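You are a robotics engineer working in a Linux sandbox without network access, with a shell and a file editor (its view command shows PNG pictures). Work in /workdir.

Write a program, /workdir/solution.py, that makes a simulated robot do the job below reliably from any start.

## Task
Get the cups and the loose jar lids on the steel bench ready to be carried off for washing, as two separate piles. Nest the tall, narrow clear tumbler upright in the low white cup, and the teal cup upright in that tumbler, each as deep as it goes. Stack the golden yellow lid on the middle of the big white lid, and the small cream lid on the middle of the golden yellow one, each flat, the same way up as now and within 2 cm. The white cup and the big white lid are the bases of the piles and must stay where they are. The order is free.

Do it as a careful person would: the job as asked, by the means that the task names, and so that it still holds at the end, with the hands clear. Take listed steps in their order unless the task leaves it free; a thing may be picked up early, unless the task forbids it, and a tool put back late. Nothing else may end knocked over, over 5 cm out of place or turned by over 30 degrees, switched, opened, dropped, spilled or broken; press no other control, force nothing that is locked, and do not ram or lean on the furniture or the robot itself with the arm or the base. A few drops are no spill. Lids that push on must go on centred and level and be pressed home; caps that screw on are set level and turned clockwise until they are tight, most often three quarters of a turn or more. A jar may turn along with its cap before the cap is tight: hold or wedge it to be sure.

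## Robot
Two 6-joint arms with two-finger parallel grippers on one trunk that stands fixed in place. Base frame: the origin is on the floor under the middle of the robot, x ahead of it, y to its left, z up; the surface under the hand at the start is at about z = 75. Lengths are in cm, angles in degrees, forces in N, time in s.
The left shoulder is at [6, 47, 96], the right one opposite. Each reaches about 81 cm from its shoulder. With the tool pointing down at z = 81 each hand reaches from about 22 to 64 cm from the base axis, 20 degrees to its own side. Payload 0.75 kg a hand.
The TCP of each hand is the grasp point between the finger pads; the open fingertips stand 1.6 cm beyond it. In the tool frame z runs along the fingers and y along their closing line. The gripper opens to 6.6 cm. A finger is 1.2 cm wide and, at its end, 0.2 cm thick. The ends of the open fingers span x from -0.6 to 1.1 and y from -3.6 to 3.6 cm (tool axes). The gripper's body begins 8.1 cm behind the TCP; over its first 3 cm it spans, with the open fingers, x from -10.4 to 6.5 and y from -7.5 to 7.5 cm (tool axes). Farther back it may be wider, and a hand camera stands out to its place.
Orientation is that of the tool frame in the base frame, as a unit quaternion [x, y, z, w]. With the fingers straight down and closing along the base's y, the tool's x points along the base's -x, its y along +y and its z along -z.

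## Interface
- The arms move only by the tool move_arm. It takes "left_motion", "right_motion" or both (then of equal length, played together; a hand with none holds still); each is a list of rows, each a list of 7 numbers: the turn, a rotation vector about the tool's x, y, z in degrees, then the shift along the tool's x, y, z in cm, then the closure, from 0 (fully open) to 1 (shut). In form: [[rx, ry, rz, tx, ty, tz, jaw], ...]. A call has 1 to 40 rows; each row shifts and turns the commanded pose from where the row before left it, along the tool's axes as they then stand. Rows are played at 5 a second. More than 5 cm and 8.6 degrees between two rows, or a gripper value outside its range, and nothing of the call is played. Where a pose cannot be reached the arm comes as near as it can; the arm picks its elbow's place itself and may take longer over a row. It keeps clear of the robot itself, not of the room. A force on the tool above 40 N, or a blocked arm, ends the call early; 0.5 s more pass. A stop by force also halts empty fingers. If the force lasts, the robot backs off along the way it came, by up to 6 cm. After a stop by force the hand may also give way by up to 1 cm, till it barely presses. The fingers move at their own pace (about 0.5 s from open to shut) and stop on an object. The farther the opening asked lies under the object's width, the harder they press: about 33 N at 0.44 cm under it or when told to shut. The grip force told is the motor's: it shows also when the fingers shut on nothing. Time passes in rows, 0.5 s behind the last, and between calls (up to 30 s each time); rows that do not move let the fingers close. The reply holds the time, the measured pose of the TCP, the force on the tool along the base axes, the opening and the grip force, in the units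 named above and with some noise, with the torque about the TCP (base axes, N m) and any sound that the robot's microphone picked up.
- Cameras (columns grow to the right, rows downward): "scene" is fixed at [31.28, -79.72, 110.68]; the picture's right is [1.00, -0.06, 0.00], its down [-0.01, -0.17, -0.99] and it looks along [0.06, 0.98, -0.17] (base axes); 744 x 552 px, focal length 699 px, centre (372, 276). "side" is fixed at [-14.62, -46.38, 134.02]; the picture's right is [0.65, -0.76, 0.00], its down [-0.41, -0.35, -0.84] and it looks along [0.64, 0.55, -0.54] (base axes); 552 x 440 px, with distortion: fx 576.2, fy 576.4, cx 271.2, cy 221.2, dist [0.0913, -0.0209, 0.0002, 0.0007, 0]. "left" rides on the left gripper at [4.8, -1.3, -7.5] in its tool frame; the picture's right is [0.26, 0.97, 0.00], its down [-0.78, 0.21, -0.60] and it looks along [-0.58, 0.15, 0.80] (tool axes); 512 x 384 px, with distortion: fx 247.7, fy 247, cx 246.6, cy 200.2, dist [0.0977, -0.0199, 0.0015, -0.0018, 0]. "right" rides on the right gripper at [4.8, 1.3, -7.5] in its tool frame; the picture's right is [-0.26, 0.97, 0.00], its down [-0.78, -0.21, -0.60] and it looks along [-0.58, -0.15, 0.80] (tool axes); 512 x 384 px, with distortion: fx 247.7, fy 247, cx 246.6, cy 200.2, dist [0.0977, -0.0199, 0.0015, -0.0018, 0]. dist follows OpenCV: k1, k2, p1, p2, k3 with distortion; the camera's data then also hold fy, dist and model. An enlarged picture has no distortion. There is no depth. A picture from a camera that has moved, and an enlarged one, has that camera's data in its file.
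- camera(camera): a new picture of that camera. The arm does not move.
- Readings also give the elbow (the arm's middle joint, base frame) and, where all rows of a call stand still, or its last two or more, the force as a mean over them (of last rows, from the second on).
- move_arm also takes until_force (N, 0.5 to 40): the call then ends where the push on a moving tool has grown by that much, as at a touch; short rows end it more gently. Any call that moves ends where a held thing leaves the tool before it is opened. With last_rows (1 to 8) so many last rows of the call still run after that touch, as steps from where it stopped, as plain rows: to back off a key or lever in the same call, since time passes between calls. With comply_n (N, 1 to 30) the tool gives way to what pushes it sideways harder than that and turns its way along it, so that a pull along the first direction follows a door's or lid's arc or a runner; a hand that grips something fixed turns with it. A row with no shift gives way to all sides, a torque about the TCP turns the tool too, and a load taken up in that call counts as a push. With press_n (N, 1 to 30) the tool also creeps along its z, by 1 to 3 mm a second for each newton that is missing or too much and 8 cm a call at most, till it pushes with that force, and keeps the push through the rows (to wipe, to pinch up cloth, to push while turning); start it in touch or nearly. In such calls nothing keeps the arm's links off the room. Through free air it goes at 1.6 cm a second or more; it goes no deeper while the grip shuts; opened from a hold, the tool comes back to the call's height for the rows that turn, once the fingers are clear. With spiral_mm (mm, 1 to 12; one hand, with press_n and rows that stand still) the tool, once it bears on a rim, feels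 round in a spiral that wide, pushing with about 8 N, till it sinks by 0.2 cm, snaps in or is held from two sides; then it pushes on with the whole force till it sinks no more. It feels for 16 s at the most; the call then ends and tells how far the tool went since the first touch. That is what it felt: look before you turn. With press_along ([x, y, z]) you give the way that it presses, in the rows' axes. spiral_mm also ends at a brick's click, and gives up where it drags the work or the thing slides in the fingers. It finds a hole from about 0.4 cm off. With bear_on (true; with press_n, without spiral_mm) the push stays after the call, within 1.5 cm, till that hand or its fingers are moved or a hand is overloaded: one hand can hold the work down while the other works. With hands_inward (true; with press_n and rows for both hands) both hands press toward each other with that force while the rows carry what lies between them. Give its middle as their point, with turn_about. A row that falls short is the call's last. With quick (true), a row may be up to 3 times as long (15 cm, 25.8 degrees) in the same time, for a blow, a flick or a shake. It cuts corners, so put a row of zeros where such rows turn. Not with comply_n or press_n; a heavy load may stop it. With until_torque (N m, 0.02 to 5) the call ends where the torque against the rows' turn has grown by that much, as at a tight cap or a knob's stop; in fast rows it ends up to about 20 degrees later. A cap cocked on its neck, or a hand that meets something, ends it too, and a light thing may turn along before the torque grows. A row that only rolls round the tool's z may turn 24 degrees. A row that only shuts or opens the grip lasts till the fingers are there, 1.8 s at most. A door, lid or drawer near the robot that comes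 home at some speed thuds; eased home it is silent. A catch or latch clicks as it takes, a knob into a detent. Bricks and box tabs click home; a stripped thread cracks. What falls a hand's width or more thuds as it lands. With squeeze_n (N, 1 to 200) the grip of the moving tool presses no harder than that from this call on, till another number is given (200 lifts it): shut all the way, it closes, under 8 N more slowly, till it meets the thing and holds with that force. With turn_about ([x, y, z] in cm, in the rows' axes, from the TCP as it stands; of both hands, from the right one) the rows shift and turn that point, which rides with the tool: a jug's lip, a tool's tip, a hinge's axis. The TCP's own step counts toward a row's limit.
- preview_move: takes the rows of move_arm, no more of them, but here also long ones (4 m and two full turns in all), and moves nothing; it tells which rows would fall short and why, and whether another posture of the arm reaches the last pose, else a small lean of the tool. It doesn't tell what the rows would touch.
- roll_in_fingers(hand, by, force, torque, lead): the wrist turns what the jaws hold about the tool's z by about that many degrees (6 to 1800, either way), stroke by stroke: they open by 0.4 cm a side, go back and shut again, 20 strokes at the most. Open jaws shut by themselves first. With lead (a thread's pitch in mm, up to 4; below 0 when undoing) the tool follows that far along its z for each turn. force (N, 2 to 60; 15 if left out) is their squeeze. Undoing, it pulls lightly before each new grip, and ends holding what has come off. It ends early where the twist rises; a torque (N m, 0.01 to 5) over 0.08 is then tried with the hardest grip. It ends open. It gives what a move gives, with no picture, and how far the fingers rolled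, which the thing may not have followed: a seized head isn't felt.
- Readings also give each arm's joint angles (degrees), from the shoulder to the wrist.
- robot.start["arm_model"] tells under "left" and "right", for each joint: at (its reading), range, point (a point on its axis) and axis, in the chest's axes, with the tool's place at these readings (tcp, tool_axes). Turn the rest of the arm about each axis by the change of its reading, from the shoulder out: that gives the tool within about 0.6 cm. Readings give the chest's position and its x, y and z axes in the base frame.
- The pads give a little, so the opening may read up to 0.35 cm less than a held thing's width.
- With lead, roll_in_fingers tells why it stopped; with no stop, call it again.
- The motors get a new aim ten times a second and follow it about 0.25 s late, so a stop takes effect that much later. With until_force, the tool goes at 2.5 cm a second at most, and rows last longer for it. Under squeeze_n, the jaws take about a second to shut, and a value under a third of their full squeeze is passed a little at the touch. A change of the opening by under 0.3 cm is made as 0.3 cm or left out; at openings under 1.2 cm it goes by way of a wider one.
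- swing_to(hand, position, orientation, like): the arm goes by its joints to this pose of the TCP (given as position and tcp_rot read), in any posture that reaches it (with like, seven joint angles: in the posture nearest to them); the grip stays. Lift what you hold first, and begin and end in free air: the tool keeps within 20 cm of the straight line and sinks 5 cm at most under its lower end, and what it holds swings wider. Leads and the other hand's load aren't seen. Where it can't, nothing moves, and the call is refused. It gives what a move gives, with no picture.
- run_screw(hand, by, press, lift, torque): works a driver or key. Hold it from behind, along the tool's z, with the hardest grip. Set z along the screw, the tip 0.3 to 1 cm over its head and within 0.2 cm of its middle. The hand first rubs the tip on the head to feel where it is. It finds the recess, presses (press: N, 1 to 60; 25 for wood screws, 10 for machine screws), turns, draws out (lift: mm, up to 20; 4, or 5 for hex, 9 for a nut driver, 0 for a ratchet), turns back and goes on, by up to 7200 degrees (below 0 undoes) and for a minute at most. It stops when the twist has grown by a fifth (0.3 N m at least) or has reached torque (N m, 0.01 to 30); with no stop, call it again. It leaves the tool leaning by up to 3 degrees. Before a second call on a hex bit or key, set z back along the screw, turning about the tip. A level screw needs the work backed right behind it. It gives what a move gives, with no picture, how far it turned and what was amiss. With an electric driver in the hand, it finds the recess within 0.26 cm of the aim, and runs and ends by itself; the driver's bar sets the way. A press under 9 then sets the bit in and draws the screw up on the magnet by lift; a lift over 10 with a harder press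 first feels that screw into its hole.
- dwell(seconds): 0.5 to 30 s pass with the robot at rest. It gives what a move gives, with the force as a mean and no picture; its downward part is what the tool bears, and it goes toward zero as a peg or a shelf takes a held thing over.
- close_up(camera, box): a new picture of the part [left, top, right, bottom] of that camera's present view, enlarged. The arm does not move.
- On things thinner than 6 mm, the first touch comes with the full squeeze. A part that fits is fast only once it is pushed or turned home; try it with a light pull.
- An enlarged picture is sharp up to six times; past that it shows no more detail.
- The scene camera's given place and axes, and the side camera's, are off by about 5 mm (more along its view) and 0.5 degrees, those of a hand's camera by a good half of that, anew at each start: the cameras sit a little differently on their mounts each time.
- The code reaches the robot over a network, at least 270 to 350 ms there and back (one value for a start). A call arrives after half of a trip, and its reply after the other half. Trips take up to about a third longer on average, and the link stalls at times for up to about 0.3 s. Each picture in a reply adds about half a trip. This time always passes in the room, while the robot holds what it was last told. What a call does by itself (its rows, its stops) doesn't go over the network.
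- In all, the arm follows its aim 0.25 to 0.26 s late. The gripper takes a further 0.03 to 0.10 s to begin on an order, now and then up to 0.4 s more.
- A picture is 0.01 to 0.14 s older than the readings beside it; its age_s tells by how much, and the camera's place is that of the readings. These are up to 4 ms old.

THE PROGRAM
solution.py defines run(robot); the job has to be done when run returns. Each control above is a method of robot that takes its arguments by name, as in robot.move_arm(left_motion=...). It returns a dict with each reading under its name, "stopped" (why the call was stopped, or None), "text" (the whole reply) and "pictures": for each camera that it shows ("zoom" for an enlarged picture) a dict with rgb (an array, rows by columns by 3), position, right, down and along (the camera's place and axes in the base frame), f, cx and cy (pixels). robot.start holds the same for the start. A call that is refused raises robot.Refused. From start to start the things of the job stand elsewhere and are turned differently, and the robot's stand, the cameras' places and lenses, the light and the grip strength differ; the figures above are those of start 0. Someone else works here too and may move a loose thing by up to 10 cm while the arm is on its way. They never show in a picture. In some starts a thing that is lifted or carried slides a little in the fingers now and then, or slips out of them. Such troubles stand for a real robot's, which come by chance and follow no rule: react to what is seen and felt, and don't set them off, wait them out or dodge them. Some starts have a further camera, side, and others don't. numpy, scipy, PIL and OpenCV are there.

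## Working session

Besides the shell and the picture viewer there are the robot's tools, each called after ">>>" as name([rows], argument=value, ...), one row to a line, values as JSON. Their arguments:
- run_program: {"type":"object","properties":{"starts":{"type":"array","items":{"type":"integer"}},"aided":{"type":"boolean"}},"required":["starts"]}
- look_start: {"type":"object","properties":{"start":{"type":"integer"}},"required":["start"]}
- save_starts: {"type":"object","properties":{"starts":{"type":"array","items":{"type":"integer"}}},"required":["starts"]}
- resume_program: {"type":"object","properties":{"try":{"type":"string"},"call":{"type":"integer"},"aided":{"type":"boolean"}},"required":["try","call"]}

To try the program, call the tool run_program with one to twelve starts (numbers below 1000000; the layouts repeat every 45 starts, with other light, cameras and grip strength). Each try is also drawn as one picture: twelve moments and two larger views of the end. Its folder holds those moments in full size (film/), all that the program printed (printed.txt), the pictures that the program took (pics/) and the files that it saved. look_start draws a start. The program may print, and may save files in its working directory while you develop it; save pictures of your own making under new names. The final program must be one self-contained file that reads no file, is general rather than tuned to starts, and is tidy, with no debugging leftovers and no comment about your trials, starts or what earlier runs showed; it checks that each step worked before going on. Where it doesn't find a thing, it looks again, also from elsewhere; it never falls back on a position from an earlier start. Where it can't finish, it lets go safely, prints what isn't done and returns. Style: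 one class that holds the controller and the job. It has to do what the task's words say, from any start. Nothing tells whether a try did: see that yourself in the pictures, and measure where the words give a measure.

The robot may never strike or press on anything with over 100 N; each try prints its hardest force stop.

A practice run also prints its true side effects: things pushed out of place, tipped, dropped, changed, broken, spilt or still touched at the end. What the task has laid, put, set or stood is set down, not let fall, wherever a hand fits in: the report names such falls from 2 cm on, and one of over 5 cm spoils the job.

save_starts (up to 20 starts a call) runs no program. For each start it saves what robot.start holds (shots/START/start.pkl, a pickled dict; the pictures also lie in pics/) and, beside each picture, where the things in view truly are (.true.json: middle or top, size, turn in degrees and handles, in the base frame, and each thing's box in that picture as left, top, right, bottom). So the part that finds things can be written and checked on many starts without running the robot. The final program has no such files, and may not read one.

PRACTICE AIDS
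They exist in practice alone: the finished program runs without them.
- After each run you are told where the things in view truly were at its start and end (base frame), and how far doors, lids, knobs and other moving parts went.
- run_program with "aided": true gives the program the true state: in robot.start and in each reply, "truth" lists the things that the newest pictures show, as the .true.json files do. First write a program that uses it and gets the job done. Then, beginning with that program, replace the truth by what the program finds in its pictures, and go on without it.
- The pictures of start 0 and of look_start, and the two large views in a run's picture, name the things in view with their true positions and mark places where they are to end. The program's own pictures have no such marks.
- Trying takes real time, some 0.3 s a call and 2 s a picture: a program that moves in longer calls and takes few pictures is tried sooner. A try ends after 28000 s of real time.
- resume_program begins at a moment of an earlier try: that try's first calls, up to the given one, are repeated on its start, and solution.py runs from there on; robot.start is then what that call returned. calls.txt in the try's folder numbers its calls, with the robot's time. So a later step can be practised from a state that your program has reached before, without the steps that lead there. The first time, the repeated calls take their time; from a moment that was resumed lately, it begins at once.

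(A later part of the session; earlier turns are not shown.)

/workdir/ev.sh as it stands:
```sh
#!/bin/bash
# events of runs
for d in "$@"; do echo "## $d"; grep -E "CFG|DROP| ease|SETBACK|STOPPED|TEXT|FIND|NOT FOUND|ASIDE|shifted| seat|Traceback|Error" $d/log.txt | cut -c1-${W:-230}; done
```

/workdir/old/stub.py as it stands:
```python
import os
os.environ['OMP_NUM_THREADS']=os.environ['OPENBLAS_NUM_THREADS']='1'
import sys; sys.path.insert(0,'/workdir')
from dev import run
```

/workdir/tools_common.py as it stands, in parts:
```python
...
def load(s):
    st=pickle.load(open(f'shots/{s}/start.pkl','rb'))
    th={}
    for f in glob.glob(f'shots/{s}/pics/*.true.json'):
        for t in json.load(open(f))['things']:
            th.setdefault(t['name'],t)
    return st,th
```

>>> run_program(starts=[20,53,48,28,65,98], aided=true)

```text
start 20: the program ran to its end; ended at 207 s after 120 calls; force stops 0; side effects: none; picture: runs/015_start20/film.png
truly, at the start (base frame, cm): tooth glass middle [54.6, -16.1, 80.3], turned 103.0 degrees; weighing cup middle [32.1, -15.4, 78.0], turned -96.0 degrees; rinsing cup middle [51.9, -4.4, 79.3], turned -133.0 degrees; day cream lid middle [49.0, 5.0, 75.6], turned 90.0 degrees; night cream lid middle [37.0, 7.0, 75.6], turned 90.0 degrees; eye balm lid middle [45.0, 15.0, 75.6], turned 90.0 degrees; right trainer middle [41.0, -76.9, 81.0], turned -180.0 degrees; left trainer middle [43.0, -65.0, 81.0], turned 180.0 degrees; shoe polisher switch middle [53.5, 28.0, 85.0], slid to 0.0 (shut 0.0, open 2.2); polishing brush middle [63.0, 9.3, 87.0], turned to -0.0 degrees (shut 0.0, open 360.0); catch jug middle [38.5, -100.0, 80.5], turned -90.0 degrees; shoe polisher middle [63.0, 24.0, 85.0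], turned -90.0 degrees; spin dryer lid middle [59.8, -100.0, 105.7], turned to -0.0 degrees (shut 0.0, open 95.0); spin dryer middle [56.9, -100.0, 90.0], turned -90.0 degrees; shoe dryer start button middle [64.7, -47.0, 89.0], slid to -0.0 (shut 0.0, open 0.3)
truly, at the end (base frame, cm): tooth glass middle [32.0, -15.4, 80.7], turned 101.0 degrees; weighing cup middle [32.1, -15.4, 78.0], turned -96.0 degrees; rinsing cup middle [32.0, -15.4, 83.0], turned -120.0 degrees; day cream lid middle [49.0, 5.0, 75.6], turned 90.0 degrees; night cream lid middle [37.0, 7.0, 75.6], turned 90.0 degrees; eye balm lid middle [45.0, 15.0, 75.6], turned 90.0 degrees; shoe polisher switch middle [53.5, 28.0, 85.0], slid to 0.0 (shut 0.0, open 2.2); left ankle boot middle [37.0, 57.0, 84.3], turned 90.0 degrees; shoe polisher middle [63.0, 24.0, 85.0], turned -90.0 degrees; shoe dryer middle [53.5, -37.0, 87.5], turned -90.0 degrees; shoe dryer start button middle [64.7, -47.0, 89.0], slid to -0.0 (shut 0.0, open 0.3); polishing brush middle [63.0, 9.3, 87.0], turned to -0.0 degrees (shut 0.0, open 360.0); left trainer middle [43.0, -65.0, 81.0], turned 180.0 degrees
truly, parts that move: shoe polisher switch slides from 0 (shut) to 22 (open) mm: 0 at the start, 0 to 0 on the way, 0 at the end; polishing brush turns from 0 (shut) to 360 (open) degrees: -0 at the start, -0 to -0 on the way, -0 at the end; spin dryer lid turns from 0 (shut) to 95 (open) degrees: -0 at the start, -0 to -0 on the way, -0 at the end; shoe dryer start button slides from 0 (shut) to 3 (open) mm: -0 at the start, -0 to -0 on the way, -0 at the end
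Setback: the clear tumbler is not seen where it should be.
Not done: the golden lid is not in place on the white lid.
Not done: the cream lid is not in place on the golden lid.

start 53: the program ran to its end; ended at 228 s after 126 calls; force stops 0; side effects: none; picture: runs/015_start53/film.png
truly, at the start (base frame, cm): tooth glass middle [49.0, -11.3, 80.3], turned 0.0 degrees; weighing cup middle [36.6, -10.1, 78.0], turned -72.0 degrees; rinsing cup middle [59.7, -5.0, 79.3], turned -30.0 degrees; day cream lid middle [49.0, 0.0, 75.6], turned 90.0 degrees; night cream lid middle [37.0, 2.0, 75.6], turned 90.0 degrees; eye balm lid middle [45.0, 10.0, 75.6], turned 90.0 degrees; shoe polisher switch middle [53.5, 23.0, 85.0], slid to 0.0 (shut 0.0, open 2.2); polishing brush middle [63.0, 4.3, 87.0], turned to -0.0 degrees (shut 0.0, open 360.0); shoe polisher middle [63.0, 19.0, 85.0], turned -90.0 degrees
truly, at the end (base frame, cm): tooth glass middle [36.8, -9.6, 80.7], turned -4.0 degrees; weighing cup middle [36.6, -9.9, 78.0], turned -72.0 degrees; rinsing cup middle [36.8, -9.6, 83.0], turned -6.0 degrees; day cream lid middle [49.0, 0.0, 75.6], turned 90.0 degrees; night cream lid middle [37.0, 2.0, 75.6], turned 90.0 degrees; eye balm lid middle [45.0, 10.0, 75.6], turned 90.0 degrees; shoe polisher switch middle [53.5, 23.0, 85.0], slid to 0.0 (shut 0.0, open 2.2); left ankle boot middle [37.0, 52.0, 84.3], turned 90.0 degrees; shoe polisher middle [63.0, 19.0, 85.0], turned -90.0 degrees; shoe dryer middle [53.5, -42.0, 87.5], turned -90.0 degrees
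truly, parts that move: shoe polisher switch slides from 0 (shut) to 22 (open) mm: 0 at the start, 0 to 0 on the way, 0 at the end; polishing brush turns from 0 (shut) to 360 (open) degrees: -0 at the start, -0 to -0 on the way, -0 at the end; dehumidifier switch slides from 0 (shut) to 20 (open) mm: 0 at the start, 0 to 0 on the way, 0 at the end
Not done: the golden lid is not in place on the white lid.
Not done: the cream lid is not in place on the golden lid.

start 48: the program ran to its end; ended at 199 s after 114 calls; force stops 0; side effects: none; picture: runs/015_start48/film.png
truly, at the start (base frame, cm): tooth glass middle [51.8, -20.0, 80.3], turned -91.0 degrees; weighing cup middle [30.3, -17.3, 78.0], turned -22.0 degrees; rinsing cup middle [44.2, -10.6, 79.3], turned 171.0 degrees; day cream lid middle [44.0, 0.0, 75.6], turned 90.0 degrees; night cream lid middle [32.0, 2.0, 75.6], turned 90.0 degrees; eye balm lid middle [40.0, 10.0, 75.6], turned 90.0 degrees; shoe polisher switch middle [48.5, 23.0, 85.0], slid to 0.0 (shut 0.0, open 2.2); polishing brush middle [58.0, 4.3, 87.0], turned to -0.0 degrees (shut 0.0, open 360.0); shoe dryer middle [48.5, -42.0, 87.5], turned -90.0 degrees; shoe polisher middle [58.0, 19.0, 85.0], turned -90.0 degrees
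truly, at the end (base frame, cm): tooth glass middle [30.2, -17.6, 80.7], turned -94.0 degrees; weighing cup middle [30.3, -17.3, 78.0], turned -22.0 degrees; rinsing cup middle [30.2, -17.6, 83.0], turned -170.0 degrees; day cream lid middle [44.0, 0.0, 75.6], turned 90.0 degrees; night cream lid middle [32.0, 2.0, 75.6], turned 90.0 degrees; eye balm lid middle [40.0, 10.0, 75.6], turned 90.0 degrees; shoe polisher switch middle [48.5, 23.0, 85.0], slid to 0.0 (shut 0.0, open 2.2); shoe polisher middle [58.0, 19.0, 85.0], turned -90.0 degrees; left ankle boot middle [32.0, 52.0, 84.3], turned 90.0 degrees; shoe dryer middle [48.5, -42.0, 87.5], turned -90.0 degrees; dehumidifier switch middle [51.5, 55.0, 108.0], slid to 0.0 (shut 0.0, open 2.0); polishing brush middle [58.0, 4.3, 87.0], turned to -0.0 degrees (shut 0.0, open 360.0)
truly, parts that move: shoe polisher switch slides from 0 (shut) to 22 (open) mm: 0 at the start, 0 to 0 on the way, 0 at the end; polishing brush turns from 0 (shut) to 360 (open) degrees: -0 at the start, -0 to -0 on the way, -0 at the end; dehumidifier switch slides from 0 (shut) to 20 (open) mm: 0 at the start, 0 to 0 on the way, 0 at the end
Not done: the golden lid is not in place on the white lid.
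Not done: the cream lid is not in place on the golden lid.

start 28: the program ran to its end; ended at 186 s after 97 calls; force stops 0; side effects: none; picture: runs/015_start28/film.png
truly, at the start (base frame, cm): tooth glass middle [52.8, -21.7, 80.3], turned 76.0 degrees; weighing cup middle [30.8, -8.0, 78.0], turned -175.0 degrees; rinsing cup middle [63.9, -6.1, 79.3], turned 118.0 degrees; day cream lid middle [49.0, 0.0, 75.6], turned 90.0 degrees; night cream lid middle [37.0, 2.0, 75.6], turned 90.0 degrees; eye balm lid middle [45.0, 10.0, 75.6], turned 90.0 degrees; right trainer middle [41.0, -81.9, 81.0], turned -180.0 degrees; left trainer middle [43.0, -70.0, 81.0], turned 180.0 degrees; shoe polisher switch middle [53.5, 23.0, 85.0], slid to 0.0 (shut 0.0, open 2.2); polishing brush middle [63.0, 4.3, 87.0], turned to -0.0 degrees (shut 0.0, open 360.0); catch jug middle [38.5, -105.0, 80.5], turned -90.0 degrees; shoe polisher middle [63.0, 19.0, 85.0], turned -90.0 degrees; spin dryer lid middle [59.8, -105.0, 105.7], turned to -0.0 degrees (shut 0.0, open 95.0)
truly, at the end (base frame, cm): tooth glass middle [31.0, -7.1, 80.7], turned 74.0 degrees; weighing cup middle [30.9, -7.4, 78.0], turned -173.0 degrees; rinsing cup middle [31.0, -7.1, 83.0], turned 115.0 degrees; day cream lid middle [49.0, 0.0, 75.6], turned 90.0 degrees; night cream lid middle [37.0, 2.0, 75.6], turned 90.0 degrees; eye balm lid middle [45.0, 10.0, 75.6], turned 90.0 degrees; shoe polisher switch middle [53.5, 23.0, 85.0], slid to 0.0 (shut 0.0, open 2.2); left ankle boot middle [37.0, 52.0, 84.3], turned 90.0 degrees; shoe polisher middle [63.0, 19.0, 85.0], turned -90.0 degrees; shoe dryer middle [53.5, -42.0, 87.5], turned -90.0 degrees; shoe dryer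 start button middle [64.7, -52.0, 89.0], slid to -0.0 (shut 0.0, open 0.3)
truly, parts that move: shoe polisher switch slides from 0 (shut) to 22 (open) mm: 0 at the start, 0 to 0 on the way, 0 at the end; polishing brush turns from 0 (shut) to 360 (open) degrees: -0 at the start, -0 to -0 on the way, -0 at the end; spin dryer lid turns from 0 (shut) to 95 (open) degrees: -0 at the start, -0 to -0 on the way, -0 at the end; shoe dryer start button slides from 0 (shut) to 3 (open) mm: -0 at the start, -0 to -0 on the way, -0 at the end
Not done: the golden lid is not in place on the white lid.
Not done: the cream lid is not in place on the golden lid.

start 65: the program ran to its end; ended at 217 s after 119 calls; force stops 0; side effects: none; picture: runs/015_start65/film.png
truly, at the start (base frame, cm): tooth glass middle [54.6, -16.1, 80.3], turned 103.0 degrees; weighing cup middle [32.1, -15.4, 78.0], turned -96.0 degrees; rinsing cup middle [51.9, -4.4, 79.3], turned -133.0 degrees; day cream lid middle [49.0, 5.0, 75.6], turned 90.0 degrees; night cream lid middle [37.0, 7.0, 75.6], turned 90.0 degrees; eye balm lid middle [45.0, 15.0, 75.6], turned 90.0 degrees; right trainer middle [41.0, -76.9, 81.0], turned -180.0 degrees; left trainer middle [43.0, -65.0, 81.0], turned 180.0 degrees; shoe polisher switch middle [53.5, 28.0, 85.0], slid to 0.0 (shut 0.0, open 2.2); spin dryer lid middle [59.8, -100.0, 105.7], turned to -0.0 degrees (shut 0.0, open 95.0); catch jug middle [38.5, -100.0, 80.5], turned -90.0 degrees; polishing brush middle [63.0, 9.3, 87.0], turned to -0.0 degrees (shut 0.0, open 360.0); shoe polisher middle [63.0, 24.0, 85.0], turned -90.0 degrees
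truly, at the end (base frame, cm): tooth glass middle [32.4, -15.3, 80.7], turned 97.0 degrees; weighing cup middle [32.1, -15.4, 78.0], turned -97.0 degrees; rinsing cup middle [32.4, -15.3, 83.0], turned -150.0 degrees; day cream lid middle [49.0, 5.0, 75.6], turned 90.0 degrees; night cream lid middle [37.0, 7.0, 75.6], turned 90.0 degrees; eye balm lid middle [45.0, 15.0, 75.6], turned 90.0 degrees; shoe polisher switch middle [53.5, 28.0, 85.0], slid to 0.0 (shut 0.0, open 2.2); left ankle boot middle [37.0, 57.0, 84.3], turned 90.0 degrees; shoe polisher middle [63.0, 24.0, 85.0], turned -90.0 degrees; shoe dryer middle [53.5, -37.0, 87.5], turned -90.0 degrees; polishing brush middle [63.0, 9.3, 87.0], turned to -0.0 degrees (shut 0.0, open 360.0)
truly, parts that move: shoe polisher switch slides from 0 (shut) to 22 (open) mm: 0 at the start, 0 to 0 on the way, 0 at the end; spin dryer lid turns from 0 (shut) to 95 (open) degrees: -0 at the start, -0 to -0 on the way, -0 at the end; polishing brush turns from 0 (shut) to 360 (open) degrees: -0 at the start, -0 to -0 on the way, -0 at the end; shoe dryer start button slides from 0 (shut) to 3 (open) mm: -0 at the start, -0 to -0 on the way, -0 at the end
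Not done: the golden lid is not in place on the white lid.
Not done: the cream lid is not in place on the golden lid.

start 98: the program ran to its end; ended at 187 s after 101 calls; force stops 0; side effects: none; picture: runs/015_start98/film.png
truly, at the start (base frame, cm): tooth glass middle [49.0, -11.3, 80.3], turned 0.0 degrees; weighing cup middle [36.6, -10.1, 78.0], turned -72.0 degrees; rinsing cup middle [59.7, -5.0, 79.3], turned -30.0 degrees; day cream lid middle [49.0, 0.0, 75.6], turned 90.0 degrees; night cream lid middle [37.0, 2.0, 75.6], turned 90.0 degrees; eye balm lid middle [45.0, 10.0, 75.6], turned 90.0 degrees; shoe polisher switch middle [53.5, 23.0, 85.0], slid to 0.0 (shut 0.0, open 2.2); polishing brush middle [63.0, 4.3, 87.0], turned to -0.0 degrees (shut 0.0, open 360.0); shoe polisher middle [63.0, 19.0, 85.0], turned -90.0 degrees
truly, at the end (base frame, cm): tooth glass middle [36.7, -10.4, 80.7], turned 3.0 degrees; weighing cup middle [36.6, -10.1, 78.0], turned -71.0 degrees; rinsing cup middle [36.7, -10.4, 83.1], turned -28.0 degrees; day cream lid middle [49.0, 0.0, 75.6], turned 90.0 degrees; night cream lid middle [37.0, 2.0, 75.6], turned 90.0 degrees; eye balm lid middle [45.0, 10.0, 75.6], turned 90.0 degrees; shoe polisher switch middle [53.5, 23.0, 85.0], slid to 0.0 (shut 0.0, open 2.2); left ankle boot middle [37.0, 52.0, 84.3], turned 90.0 degrees; dehumidifier switch middle [56.5, 55.0, 108.0], slid to 0.0 (shut 0.0, open 2.0); shoe polisher middle [63.0, 19.0, 85.0], turned -90.0 degrees; shoe dryer middle [53.5, -42.0, 87.5], turned -90.0 degrees
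truly, parts that move: shoe polisher switch slides from 0 (shut) to 22 (open) mm: 0 at the start, 0 to 0 on the way, 0 at the end; polishing brush turns from 0 (shut) to 360 (open) degrees: -0 at the start, -0 to -0 on the way, -0 at the end; dehumidifier switch slides from 0 (shut) to 20 (open) mm: 0 at the start, 0 to 0 on the way, 0 at the end
Not done: the golden lid is not in place on the white lid.
Not done: the cream lid is not in place on the golden lid.
```

```bash
cd /workdir; ./ev.sh runs/015*
```

```text
## runs/015_start20
  0     0 CFG /workdir/runs/015_start20 {'cups': True} ['scene', 'right', 'left', 'side']
 31    77 SETBACK the clear tumbler is not seen where it should be
 42    86 FIND clear tumbler [ 60.1  -16.47  75.17] {'name': 'tooth glass', 'centre': [60.5, -16.0, 80.3], 'size': [7.2, 6.8, 10.5], 'yaw': 104.0, 'tilt': 0, 'foot_top_z': [75.0, 85.5]}
108   187  seat -0.02
## runs/015_start28
  0     0 CFG /workdir/runs/015_start28 {'cups': True} ['scene', 'right', 'left', 'side']
 85   163   shifted white cup [0.18 0.59] False
 85   163  seat -0.00
 91   170   shifted white cup [0.13 0.59] False
 97   184   shifted white cup [0.11 0.53] False
## runs/015_start48
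  0     0 CFG /workdir/runs/015_start48 {'cups': True} ['scene', 'right', 'left', 'side']
 83   151  seat 1.10
 90   161  ease True [-0.06 -0.08  0.01]
102   179  seat 0.00
## runs/015_start53
  0     0 CFG /workdir/runs/015_start53 {'cups': True} ['scene', 'right', 'left', 'side']
 87   168  seat 1.26
 96   182  ease True [-0.1   0.55  0.05]
114   208  seat -0.01
## runs/015_start65
  0     0 CFG /workdir/runs/015_start65 {'cups': True} ['scene', 'right', 'left', 'side']
 85   161  seat 1.32
 93   173  ease True [ 0.3   0.15 -0.01]
106   193  seat 0.04
## runs/015_start98
  0     0 CFG /workdir/runs/015_start98 {'cups': True} ['scene', 'right', 'left', 'side']
 89   167  seat 0.06
```

```bash
cd /workdir && awk '/PUT teal/{p=1} p' runs/015_start28/log.txt | cut -c1-300 | head -40; awk '/PUT teal/{p=1} p' runs/015_start53/log.txt | grep -v follow| cut -c1-300 | head -50
```

```text
 73   143 PUT teal cup 3.00 0.00
 74   153   drive right 30 [ 0.08 -0.11 -0.01] [ 0.17 -0.11  0.07] [1.2, 3.0, -0.3] 0.46
 78   153   follow golden lid scene:0.82/1.00 side:0.72/1.00
 78   153   follow white cup scene:0.53/1.00 left:0.72/0.87 side:0.64/0.84
 78   153   follow white lid scene:0.66/0.43 side:0.81/1.00
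 78   153   follow cream lid scene:0.86/1.00 side:0.76/1.00
 78   153   follow clear tumbler scene:0.59/0.72 left:0.69/0.56 side:0.65/0.52
 78   153   follow teal cup scene:0.68/0.65 right:0.76/0.65 left:0.63/0.84 side:0.82/0.90
 78   153  == look teal cu err[-0.45  0.14  0.01] tilt 0.3/0 z87.4 yaw 119.0 rel36 10 w0.46 grip[4.96 2.81 6.14] | clear t err[-0.45  0.24 -0.02] tilt 0.1/0 z75.4 yaw 66.0
 78   153   there {}
 78   153  off [ 0.03 -0.19  0.74]
 79   158   drive right 5 [0.07 0.11 0.03] [ 0.15 -0.08  0.07] [2.6, 4.8, 0.6] 0.42
 80   161   drive right 15 [-0.14 -0.12  0.02] [ 0.13 -0.11  0.06] [-1.3, -2.0, -1.8] 0.41
 81   163  grip right 0.68 2.10 0.10 [0.9, 0.3, 0.6]
 85   163   follow golden lid scene:0.81/1.00 side:0.72/1.00
 85   163   follow white cup scene:0.59/0.78 left:0.72/0.64 side:0.54/0.79
 85   163   shifted white cup [0.18 0.59] False
 85   163   follow white lid scene:0.67/0.43 side:0.84/1.00
 85   163   follow cream lid scene:0.85/1.00 side:0.77/1.00
 85   163   follow teal cup scene:0.66/0.61 right:0.74/0.70 left:0.80/0.72 side:0.76/0.77
 85   163  == look teal cu err[-0.48  0.16  0.  ] tilt 0.2/0 z78.7 yaw 115.0
 85   163   there {}
 85   163  seat -0.00
 86   168   drive right 8 [-0.01  0.08  0.03] [ 0.13 -0.11  0.06] [2.1, 5.5, -0.5] 2.10
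 87   170   drive right 7 [-0.04 -0.11  0.14] [ 0.13 -0.14  0.05] [3.0, 7.6, 2.6] 6.59
 91   170   follow golden lid scene:0.82/1.00 right:0.69/1.00 side:0.74/1.00
 91   170   follow white cup scene:0.58/0.79 left:0.70/0.67 side:0.53/0.78
 91   170   shifted white cup [0.13 0.59] False
 91   170   follow white lid scene:0.67/0.43 right:0.50/0.26! side:0.84/1.00
 91   170   follow cream lid scene:0.85/1.00 right:0.74/1.00 side:0.78/1.00
 91   170   follow teal cup scene:0.59/0.82 right:0.93/0.76 left:0.82/0.81 side:0.80/0.84
 91   170  == look teal cu err[-0.51  0.16 -0.01] tilt 0.1/0 z78.7 yaw 115.0
 91   170   there {}
 91   170  travel right [ 28.   -31.65 107.  ] 6.00
 92   182   drive right 38 [ 0.18 -0.07  0.05] [ 0.15 -0.1   0.01] [0.8, -0.8, 0.4] 6.59
 92   182  travel left [ 28.    28.35 107.  ] 6.00
 93   184   drive left 8 [-0.16  0.14 -0.19] [-0.05  0.03 -0.03] [-1.8, 0.6, -3.7] 6.59
 97   184   follow golden lid scene:0.83/1.00 right:0.80/0.98 left:0.86/0.95 side:0.75/1.00
 97   184   follow white cup scene:0.58/0.79 right:0.71/0.65 left:0.67/0.80 side:0.53/0.78
 97   184   shifted white cup [0.11 0.53] False
 75   148 PUT teal cup 3.00 0.06
 76   157   drive right 25 [ 0.13 -0.03 -0.2 ] [-0.08  0.12  0.19] [2.5, 0.5, -3.3] 0.66
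 80   157  == look teal cu err[-0.4  -0.44 -0.03] tilt 0.7/1 z87.1 yaw -15.0 rel36 -10 w0.66 grip[4.66 2.54 6.59] | clear t err[-0.39 -0.38 -0.06] tilt 0.1/0 z75.4 yaw 3.0
 80   157   there {}
 80   157  off [0.24 0.04 0.43]
 81   162   drive right 4 [0.06 0.05 0.  ] [-0.12  0.13  0.25] [4.9, 4.3, -2.2] 0.65
 82   166   drive right 14 [0.02 0.12 0.12] [-0.13  0.11  0.24] [2.8, 2.2, -1.1] 0.65
 83   168  grip right 0.64 2.35 0.10 [-1.6, 0.4, -1.8]
 87   168  == look teal cu err[-0.55 -0.34  0.02] tilt 0.5/1 z79.9 yaw -16.0
 87   168   there {}
 87   168  seat 1.26
 88   172  grip right 1.00 0.55 33.50 [2.2, 2.8, -0.2]
 89   175   drive right 7 [-0.14  0.03 -0.3 ] [-0.13  0.11  0.24] [11.0, 7.2, -2.5] 0.52
 90   176   drive right 4 [-0.2   0.11 -0.16] [-0.09  0.11  0.33] [2.0, 4.6, -4.6] 0.52
 91   178   drive right 4 [-0.14  0.12  0.01] [-0.03  0.07  0.38] [2.5, 1.6, -1.7] 0.52
 96   182  == look teal cu err[-0.57 -0.84  0.01] tilt 0.3/2 z81.2 yaw -23.0 rel36 18 w0.52 grip[4.85 2.6  6.83] | clear t err[-0.58 -0.36 -0.02] tilt 0.5/0 z75.4 yaw -4.0
 96   182   there {'teal cup': False}
 96   182  ease True [-0.1   0.55  0.05]
 97   190   drive right 22 [ 0.08 -0.05  0.21] [0.01 0.04 0.38] [-9.3, -7.7, -5.0] 0.51
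101   190  == look teal cu err[-0.49 -0.42  0.01] tilt 1.1/1 z87.0 yaw -5.0 rel36 18 w0.51 grip[4.4  2.75 7.03] | clear t err[-0.52 -0.31 -0.04] tilt 0.2/0 z75.4 yaw -4.0
101   190   there {}
101   190  off [-0.08  0.47  0.35]
102   196   drive right 4 [0.15 0.02 0.15] [-0.02  0.05  0.31] [-2.9, -2.9, -3.1] 0.51
103   197   drive right 4 [ 0.05 -0.    0.03] [-0.06  0.05  0.27] [-7.7, -4.5, -5.5] 0.51
107   197  == look teal cu err[-0.47 -0.42 -0.07] tilt 0.2/0 z86.8 yaw -5.0 rel36 17 w0.51 grip[4.37 2.76 7.03] | clear t err[-0.5  -0.28 -0.05] tilt 0.2/0 z75.4 yaw -4.0
107   197   there {}
107   197  off [0.05 0.07 0.08]
108   202   drive right 4 [ 0.04 -0.06  0.13] [-0.08  0.05  0.26] [-8.2, -6.8, -2.8] 0.51
109   206   drive right 15 [-0.   -0.03 -0.02] [-0.09  0.07  0.22] [0.5, 0.1, -1.9] 0.51
110   208  grip right 0.67 2.21 0.10 [-5.4, -2.2, -2.5]
114   208  == look teal cu err[-0.56 -0.3  -0.04] tilt 0.3/0 z78.7 yaw -6.0
114   208   there {}
114   208  seat -0.01
115   213   drive right 8 [ 0.06 -0.07  0.12] [-0.09  0.07  0.22] [-8.2, -6.1, -3.7] 2.21
116   216   drive right 7 [-0.03  0.09 -0.17] [-0.11  0.09  0.18] [-0.1, -0.8, -1.9] 6.60
120   216  == look teal cu err[-0.54 -0.3  -0.04] tilt 0.3/0 z78.7 yaw -6.0
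120   216   there {}
120   216  travel right [ 28.   -33.14 107.  ] 6.00
121   223   drive right 17 [0.03 0.06 0.1 ] [-0.1   0.06  0.24] [0.3, 3.4, -1.6] 6.60
121   223  travel left [ 28.    26.86 107.  ] 6.00
122   226   drive left 8 [-0.03  0.09 -0.28] [-0.04  0.03 -0.07] [-2.9, 1.8, -3.1] 6.60
126   226  == look golden  err[-0.58 -0.45  0.02] tilt 0.1/0 z75.0 yaw 90.0 | white l err[-0.55 -0.32  0.03] tilt 0.1/0 z75.0 yaw 90.0 | cream l err[-0.48 -0.37  0.04] tilt 0.1/0 z75.0 yaw 90.0 | teal cu err[-0.64 -0.44 -0.07] tilt 0.4/0 z78.7 yaw -6.0
126   226   there {}
126   226 cpu 79.61
126   226 scene [0. 0. 0. 0. 0. 0.] [-1.03  0.08 -0.05] [-0.1  -0.11  0.4 ]
126   226 right [ 0.23  0.05  0.79 -2.89  1.17  3.06] [ 0.02 -0.17 -0.03] [-0.15  0.22 -0.06]
126   226 left [-0.34  0.1  -0.03 -0.55 -0.15 -6.02] [-0.08 -0.16  0.23] [0.35 0.05 0.06]
126   226 side [0. 0. 0. 0. 0. 0.] [-0.99 -0.23 -0.07] [-0.17 -0.06  0.61]
```

```bash
cd /workdir && cat > solution.py <<'EOF'
import numpy as np
def run(robot):
    def rep(tag):
        r=robot.camera(camera='scene'); T={t['name']:t for t in r['truth']}
        print(tag,[(k[:5],T[k]['centre'],T[k]['yaw'],T[k]['tilt']) for k in ('weighing cup','tooth glass','rinsing cup') if k in T])
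    print(robot.start['right_position'],robot.start['right_tcp_rot'])
    rep('down')
    robot.close_up(camera='left',box=[100,40,400,300])
    r=robot.move_arm(right_motion=[[0]*6+[0.68]]*2); rep(f"open {r['right_position']} {r['right_tcp_rot']}")
EOF
```

```text
(no output)
```

>>> resume_program(try="015_start28", call=80, aided=true)

```text
start 28: the program ran to its end; ended at 164 s after 4 calls; force stops 0; side effects: none; picture: runs/016_start28/film.png
truly, at the start (base frame, cm): tooth glass middle [52.8, -21.7, 80.3], turned 76.0 degrees; weighing cup middle [30.8, -8.0, 78.0], turned -175.0 degrees; rinsing cup middle [63.9, -6.1, 79.3], turned 118.0 degrees; day cream lid middle [49.0, 0.0, 75.6], turned 90.0 degrees; night cream lid middle [37.0, 2.0, 75.6], turned 90.0 degrees; eye balm lid middle [45.0, 10.0, 75.6], turned 90.0 degrees; right trainer middle [41.0, -81.9, 81.0], turned -180.0 degrees; left trainer middle [43.0, -70.0, 81.0], turned 180.0 degrees; shoe polisher switch middle [53.5, 23.0, 85.0], slid to 0.0 (shut 0.0, open 2.2); polishing brush middle [63.0, 4.3, 87.0], turned to -0.0 degrees (shut 0.0, open 360.0); catch jug middle [38.5, -105.0, 80.5], turned -90.0 degrees; shoe polisher middle [63.0, 19.0, 85.0], turned -90.0 degrees; spin dryer lid middle [59.8, -105.0, 105.7], turned to -0.0 degrees (shut 0.0, open 95.0)
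truly, at the end (base frame, cm): tooth glass middle [31.1, -7.1, 80.7], turned 74.0 degrees; weighing cup middle [30.9, -7.4, 78.0], turned -173.0 degrees; rinsing cup middle [31.1, -7.1, 83.0], turned 114.0 degrees; day cream lid middle [49.0, 0.0, 75.6], turned 90.0 degrees; night cream lid middle [37.0, 2.0, 75.6], turned 90.0 degrees; eye balm lid middle [45.0, 10.0, 75.6], turned 90.0 degrees; shoe polisher switch middle [53.5, 23.0, 85.0], slid to 0.0 (shut 0.0, open 2.2); polishing brush middle [63.0, 4.3, 87.0], turned to -0.0 degrees (shut 0.0, open 360.0); left ankle boot middle [37.0, 52.0, 84.3], turned 90.0 degrees; shoe polisher middle [63.0, 19.0, 85.0], turned -90.0 degrees
truly, parts that move: shoe polisher switch slides from 0 (shut) to 22 (open) mm: 0 at the start, 0 to 0 on the way, 0 at the end; polishing brush turns from 0 (shut) to 360 (open) degrees: -0 at the start, -0 to -0 on the way, -0 at the end; spin dryer lid turns from 0 (shut) to 95 (open) degrees: -0 at the start, -0 to -0 on the way, -0 at the end; shoe dryer start button slides from 0 (shut) to 3 (open) mm: -0 at the start, -0 to -0 on the way, -0 at the end
[31.17, -9.31, 88.19] [-0.309, 0.894, 0.099, 0.308]
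down [('weigh', [30.9, -7.5, 78.0], -172.0, 0), ('tooth', [30.6, -7.6, 80.9], 74.0, 5), ('rinsi', [30.4, -7.9, 84.4], 116.0, 5)]
open [31.27, -9.27, 88.28] [-0.308, 0.894, 0.099, 0.31] [('weigh', [30.9, -7.4, 78.0], -173.0, 0), ('tooth', [31.1, -7.1, 80.7], 74.0, 0), ('rinsi', [31.1, -7.1, 83.0], 114.0, 0)]
```

```bash
cd /workdir && cp old/stub.py solution.py && grep -E "^ 96 " runs/015_start53/log.txt | cut -c1-200; grep -c "== " runs/015_start53/log.txt; grep -n "== " runs/015_start53/log.txt | cut -c1-40
```

```text
 96   182   follow golden lid scene:0.73/1.00 right:0.81/1.00 side:0.79/1.00
 96   182   follow white cup scene:0.81/0.79 left:0.69/0.70 side:0.76/0.65
 96   182   follow white lid scene:0.89/0.54 side:0.80/0.67
 96   182   follow cream lid side:0.80/1.00
 96   182   follow clear tumbler scene:0.85/0.51 right:0.79/0.27 left:0.68/0.46
 96   182   follow teal cup scene:0.77/0.71! right:0.82/0.61 left:0.69/0.82!
 96   182  == look teal cu err[-0.57 -0.84  0.01] tilt 0.3/2 z81.2 yaw -23.0 rel36 18 w0.52 grip[4.85 2.6  6.83] | clear t err[-0.58 -0.36 -0.02] tilt 0.5/0 z75.4 yaw -4.0
 96   182   there {'teal cup': False}
 96   182  ease True [-0.1   0.55  0.05]
17
21: 20    34  == survey teal cu err[-0.2
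38: 26    74  == look clear t err[-0.31 
47: 31    80  == look clear t err[-0.33 
59: 39    91  == look clear t err[-0.4  
69: 44    99  == look clear t err[-0.34 
84: 54   117  == look clear t err[-0.32 
97: 60   128  == look teal cu err[-0.37 
107: 66   135  == look teal cu err[-0.4 
120: 75   148  == look teal cu err[-0.39
130: 80   157  == look teal cu err[-0.4 
141: 87   168  == look teal cu err[-0.55
154: 96   182  == look teal cu err[-0.57
164:101   190  == look teal cu err[-0.49
175:107   197  == look teal cu err[-0.47
186:114   208  == look teal cu err[-0.56
196:120   216  == look teal cu err[-0.54
207:126   226  == look golden  err[-0.58
```

View /workdir/runs/015_start53/look11.jpg

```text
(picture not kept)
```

```bash
cd /workdir && python3 t_stats.py 012 015; python3 - <<'EOF'
import pickle,numpy as np
np.set_printoptions(precision=2,suppress=True)
for s in pickle.load(open('/workdir/runs/015_start53/stats.pkl','rb')):
    if s[0]=='teal cup' and s[7]: print(s[1],'%.2f %.2f'%(s[2],s[3]),s[4],s[6],end=' | ')
EOF
```

```text
slide 012_start28 golden  [0.71 0.09 1.75] [-0.22  0.02  0.52] w 5.31 tilt 4.1/4 err -0.31  0.12 -0.07
slide 012_start45 golden  [0.53 0.02 1.8 ] [-0.15 -0.04  0.33] w 5.3 tilt 2.6/3 err  0.61 -0.02 -0.09
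slide 012_start45 clear t [ 0.44 -2.8   8.94] [ 0.32 -0.03  0.12] w 0.43 tilt 1.7/2 err  0.63 -0.04  0.03
slide 015_start53 teal cu [4.85 2.6  6.83] [-0.45  0.15  0.2 ] w 0.51 tilt 1.1/1 err -0.49 -0.42  0.01
slide 015_start98 teal cu [4.88 2.53 6.57] [-0.98  0.7   1.15] w 0.49 tilt 7.6/7 err -0.49 -0.25 -0.07
teal cup  1 725 p1 [-1.2  -0.7   0.15] p50 [-0.53 -0.4   0.75] p99 [ 0.2  -0.09  1.3 ] bad 0.018
golden li 1 355 p1 [-0.53  0.36 -0.22] p50 [-0.09  0.75 -0.18] p99 [ 0.29  0.87 -0.04] bad 0.008
white cup 1 181 p1 [-0.16 -0.05 -0.03] p50 [ 0.08  0.02 -0.01] p99 [0.45 0.09 0.03] bad 0.000
white lid 1 180 p1 [-0.18 -0.11 -0.1 ] p50 [0.4 0.  0. ] p99 [0.6  0.11 0.06] bad 0.011
cream lid 1 590 p1 [-0.05 -0.03 -0.06] p50 [ 0.27  0.1  -0.02] p99 [0.59 0.16 0.07] bad 0.002
clear tum 1 462 p1 [-0.22 -0.1  -0.03] p50 [ 0.06 -0.01  0.02] p99 [0.66 0.07 0.07] bad 0.000
-0.12 015_start48  90   161   follow teal cup scene:0.82/0.73! right:0.77/0.80 left:0.78/0.85! side:0.80/0.77!
-0.02 012_start60  75   144   follow golden lid scene:0.58/0.27 right:0.44/0.61! left:0.45/0.68! side:0.69/0.58
-0.02 015_start53  96   182   follow teal cup scene:0.77/0.71! right:0.82/0.61 left:0.69/0.82!
0.29 015_start28  43    97   follow white cup scene:0.48/1.00! right:0.52/1.00 left:0.70/0.86 side:0.58/0.74
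0.31 012_start28 140   226   follow white cup scene:0.51/1.00 right:0.50/1.00! left:0.71/0.84 side:0.62/0.74
0.32 015_start65  93   173   follow teal cup scene:0.76/0.89! right:0.86/0.73 left:0.76/0.87 side:0.82/0.85!
0.34 012_start47 150   257   follow teal cup scene:0.78/0.52 right:0.89/0.73 left:0.60/0.60! side:0.45/0.53!
0.37 012_start60 141   247   follow clear tumbler scene:0.85/0.54 right:0.49/0.51! left:0.64/0.54 side:0.61/0.53
scene 0.75 1.00 [-0.24 -0.32  0.61] False | right 0.95 0.42 [-0.61 -0.72  1.26] False | left 0.81 0.69 [-0.5  -0.32  0.61] False | scene 0.74 0.94 [-0.39 -0.31  0.6 ] False | right 0.90 0.59 [-0.61 -0.71  1.29] False | left 0.79 0.62 [-0.45 -0.33  0.61] False | scene 0.80 0.63 [-0.2  -0.33  0.65] True | right 0.85 0.51 [-0.18 -0.22  0.44] True | left 0.74 0.45 [-0.45 -0.35  0.66] True | scene 0.76 0.74 [-0.56 -0.52  0.95] True | right 0.84 0.58 [-0.09 -0.5   0.91] True | left 0.62 0.76 [-0.54 -0.41  0.81] True | scene 0.73 0.52 [-0.71 -0.46  0.82] False | right 0.86 0.64 [-0.12 -0.69  1.3 ] False | left 0.72 0.66 [-0.31 -0.28  0.68] False | scene 0.77 0.71 [-0.52 -0.08  0.13] True | right 0.82 0.61 [-0.26 -0.41  0.74] True | left 0.69 0.82 [-0.36 -0.09  0.13] True | scene 0.76 0.89 [-0.61 -0.5   0.94] True | right 0.86 0.54 [-0.28 -0.25  0.47] True | left 0.61 0.77 [-0.71 -0.41  0.87] True | scene 0.74 0.90 [-0.53 -0.51  0.96] True | right 0.86 0.55 [-0.22 -0.42  0.74] True | left 0.60 0.76 [-0.73 -0.37  0.82] True | scene 0.77 0.75 [-0.63 -0.59  1.12] False | right 0.92 0.67 [-0.51 -0.67  1.24] False | left 0.77 0.71 [-0.32 -0.38  0.88] False | scene 0.78 0.82 [-0.36 -0.61  1.16] False | right 0.96 0.52 [-0.85 -0.6   1.14] False | left 0.77 0.75 [-0.31 -0.45  1.05] False | side 0.86 0.39 [-0.37 -0.3   0.59] False | scene 0.78 0.82 [-0.3  -0.61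  1.17] False | right 0.87 0.82 [-0.55 -0.65  1.17] False | left 0.76 0.80 [-0.23 -0.46  1.07] False | side 0.90 0.84 [-1.08 -0.53  1.06] False | 
```

```bash
cd /workdir && grep "== " runs/012_start60/log.txt | cut -c1-250 | nl -v0 | sed -n 5,13p; grep -E "^ (6[0-9]|7[0-9]) " runs/012_start60/log.txt | grep -E "follow (gold|white lid|cream)|shifted|off" | cut -c1-150
```

```text
     4	 43    97  == look golden  err[ 0.36 -0.41 -0.02] tilt 1.7/2 z77.6 yaw 32.0 rel36 -16 w5.38 grip[0.44 0.08 1.98] | white l err[ 0.34 -0.32  0.02] tilt 0.0/0 z75.0 yaw 90.0
     5	 52   110  == look golden  err[ 0.32 -0.36 -0.04] tilt 0.8/0 z76.3 yaw 33.0
     6	 58   122  == look cream l err[ 0.3  -0.37  0.02] tilt 0.0/0 z75.0 yaw 90.0
     7	 63   127  == look cream l err[ 0.24 -0.33  0.02] tilt 0.0/0 z75.0 yaw 90.0
     8	 70   137  == look cream l err[ 0.27 -0.24 -0.04] tilt 0.7/0 z77.0 yaw 90.0 rel36 11 w5.17 grip[0.05 0.   1.73]
     9	 75   144  == look cream l err[ 0.21 -0.16 -0.03] tilt 0.6/1 z78.9 yaw 120.0 rel36 11 w5.17 grip[0.   0.05 1.78] | golden  err[ 0.1  -0.23 -0.02] tilt 0.9/0 z76.3 yaw 33.0
    10	 84   157  == look cream l err[ 0.12 -0.2   0.04] tilt 0.2/0 z77.6 yaw 120.0
    11	 90   170  == look clear t err[-0.08 -0.31 -0.05] tilt 0.0/0 z75.0 yaw 8.0
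    12	 95   176  == look clear t err[-0.07 -0.29 -0.05] tilt 0.0/0 z75.0 yaw 8.0
 63   127   follow white lid side:0.70/0.29
 63   127   follow cream lid scene:0.74/0.98 right:0.71/1.00 left:0.73/1.00
 63   127   follow golden lid scene:0.78/0.47 side:0.58/0.48
 70   137   follow white lid scene:0.59/0.40 left:0.82/0.45 side:0.73/0.31
 70   137   follow golden lid scene:0.76/0.47 side:0.61/0.50
 70   137   follow cream lid scene:0.77/0.76 right:0.78/0.72 left:0.74/0.83
 75   144   follow white lid scene:0.69/0.28 right:0.79/0.39 left:0.67/0.74 side:0.62/0.77
 75   144   follow golden lid scene:0.58/0.27 right:0.44/0.61! left:0.45/0.68! side:0.69/0.58
 75   144   follow cream lid scene:0.73/0.91 right:0.92/0.38 left:0.77/0.85 side:0.83/0.50
 75   144  off [ 0.01 -0.02  0.64]
```

View /workdir/runs/012_start60/look09.jpg

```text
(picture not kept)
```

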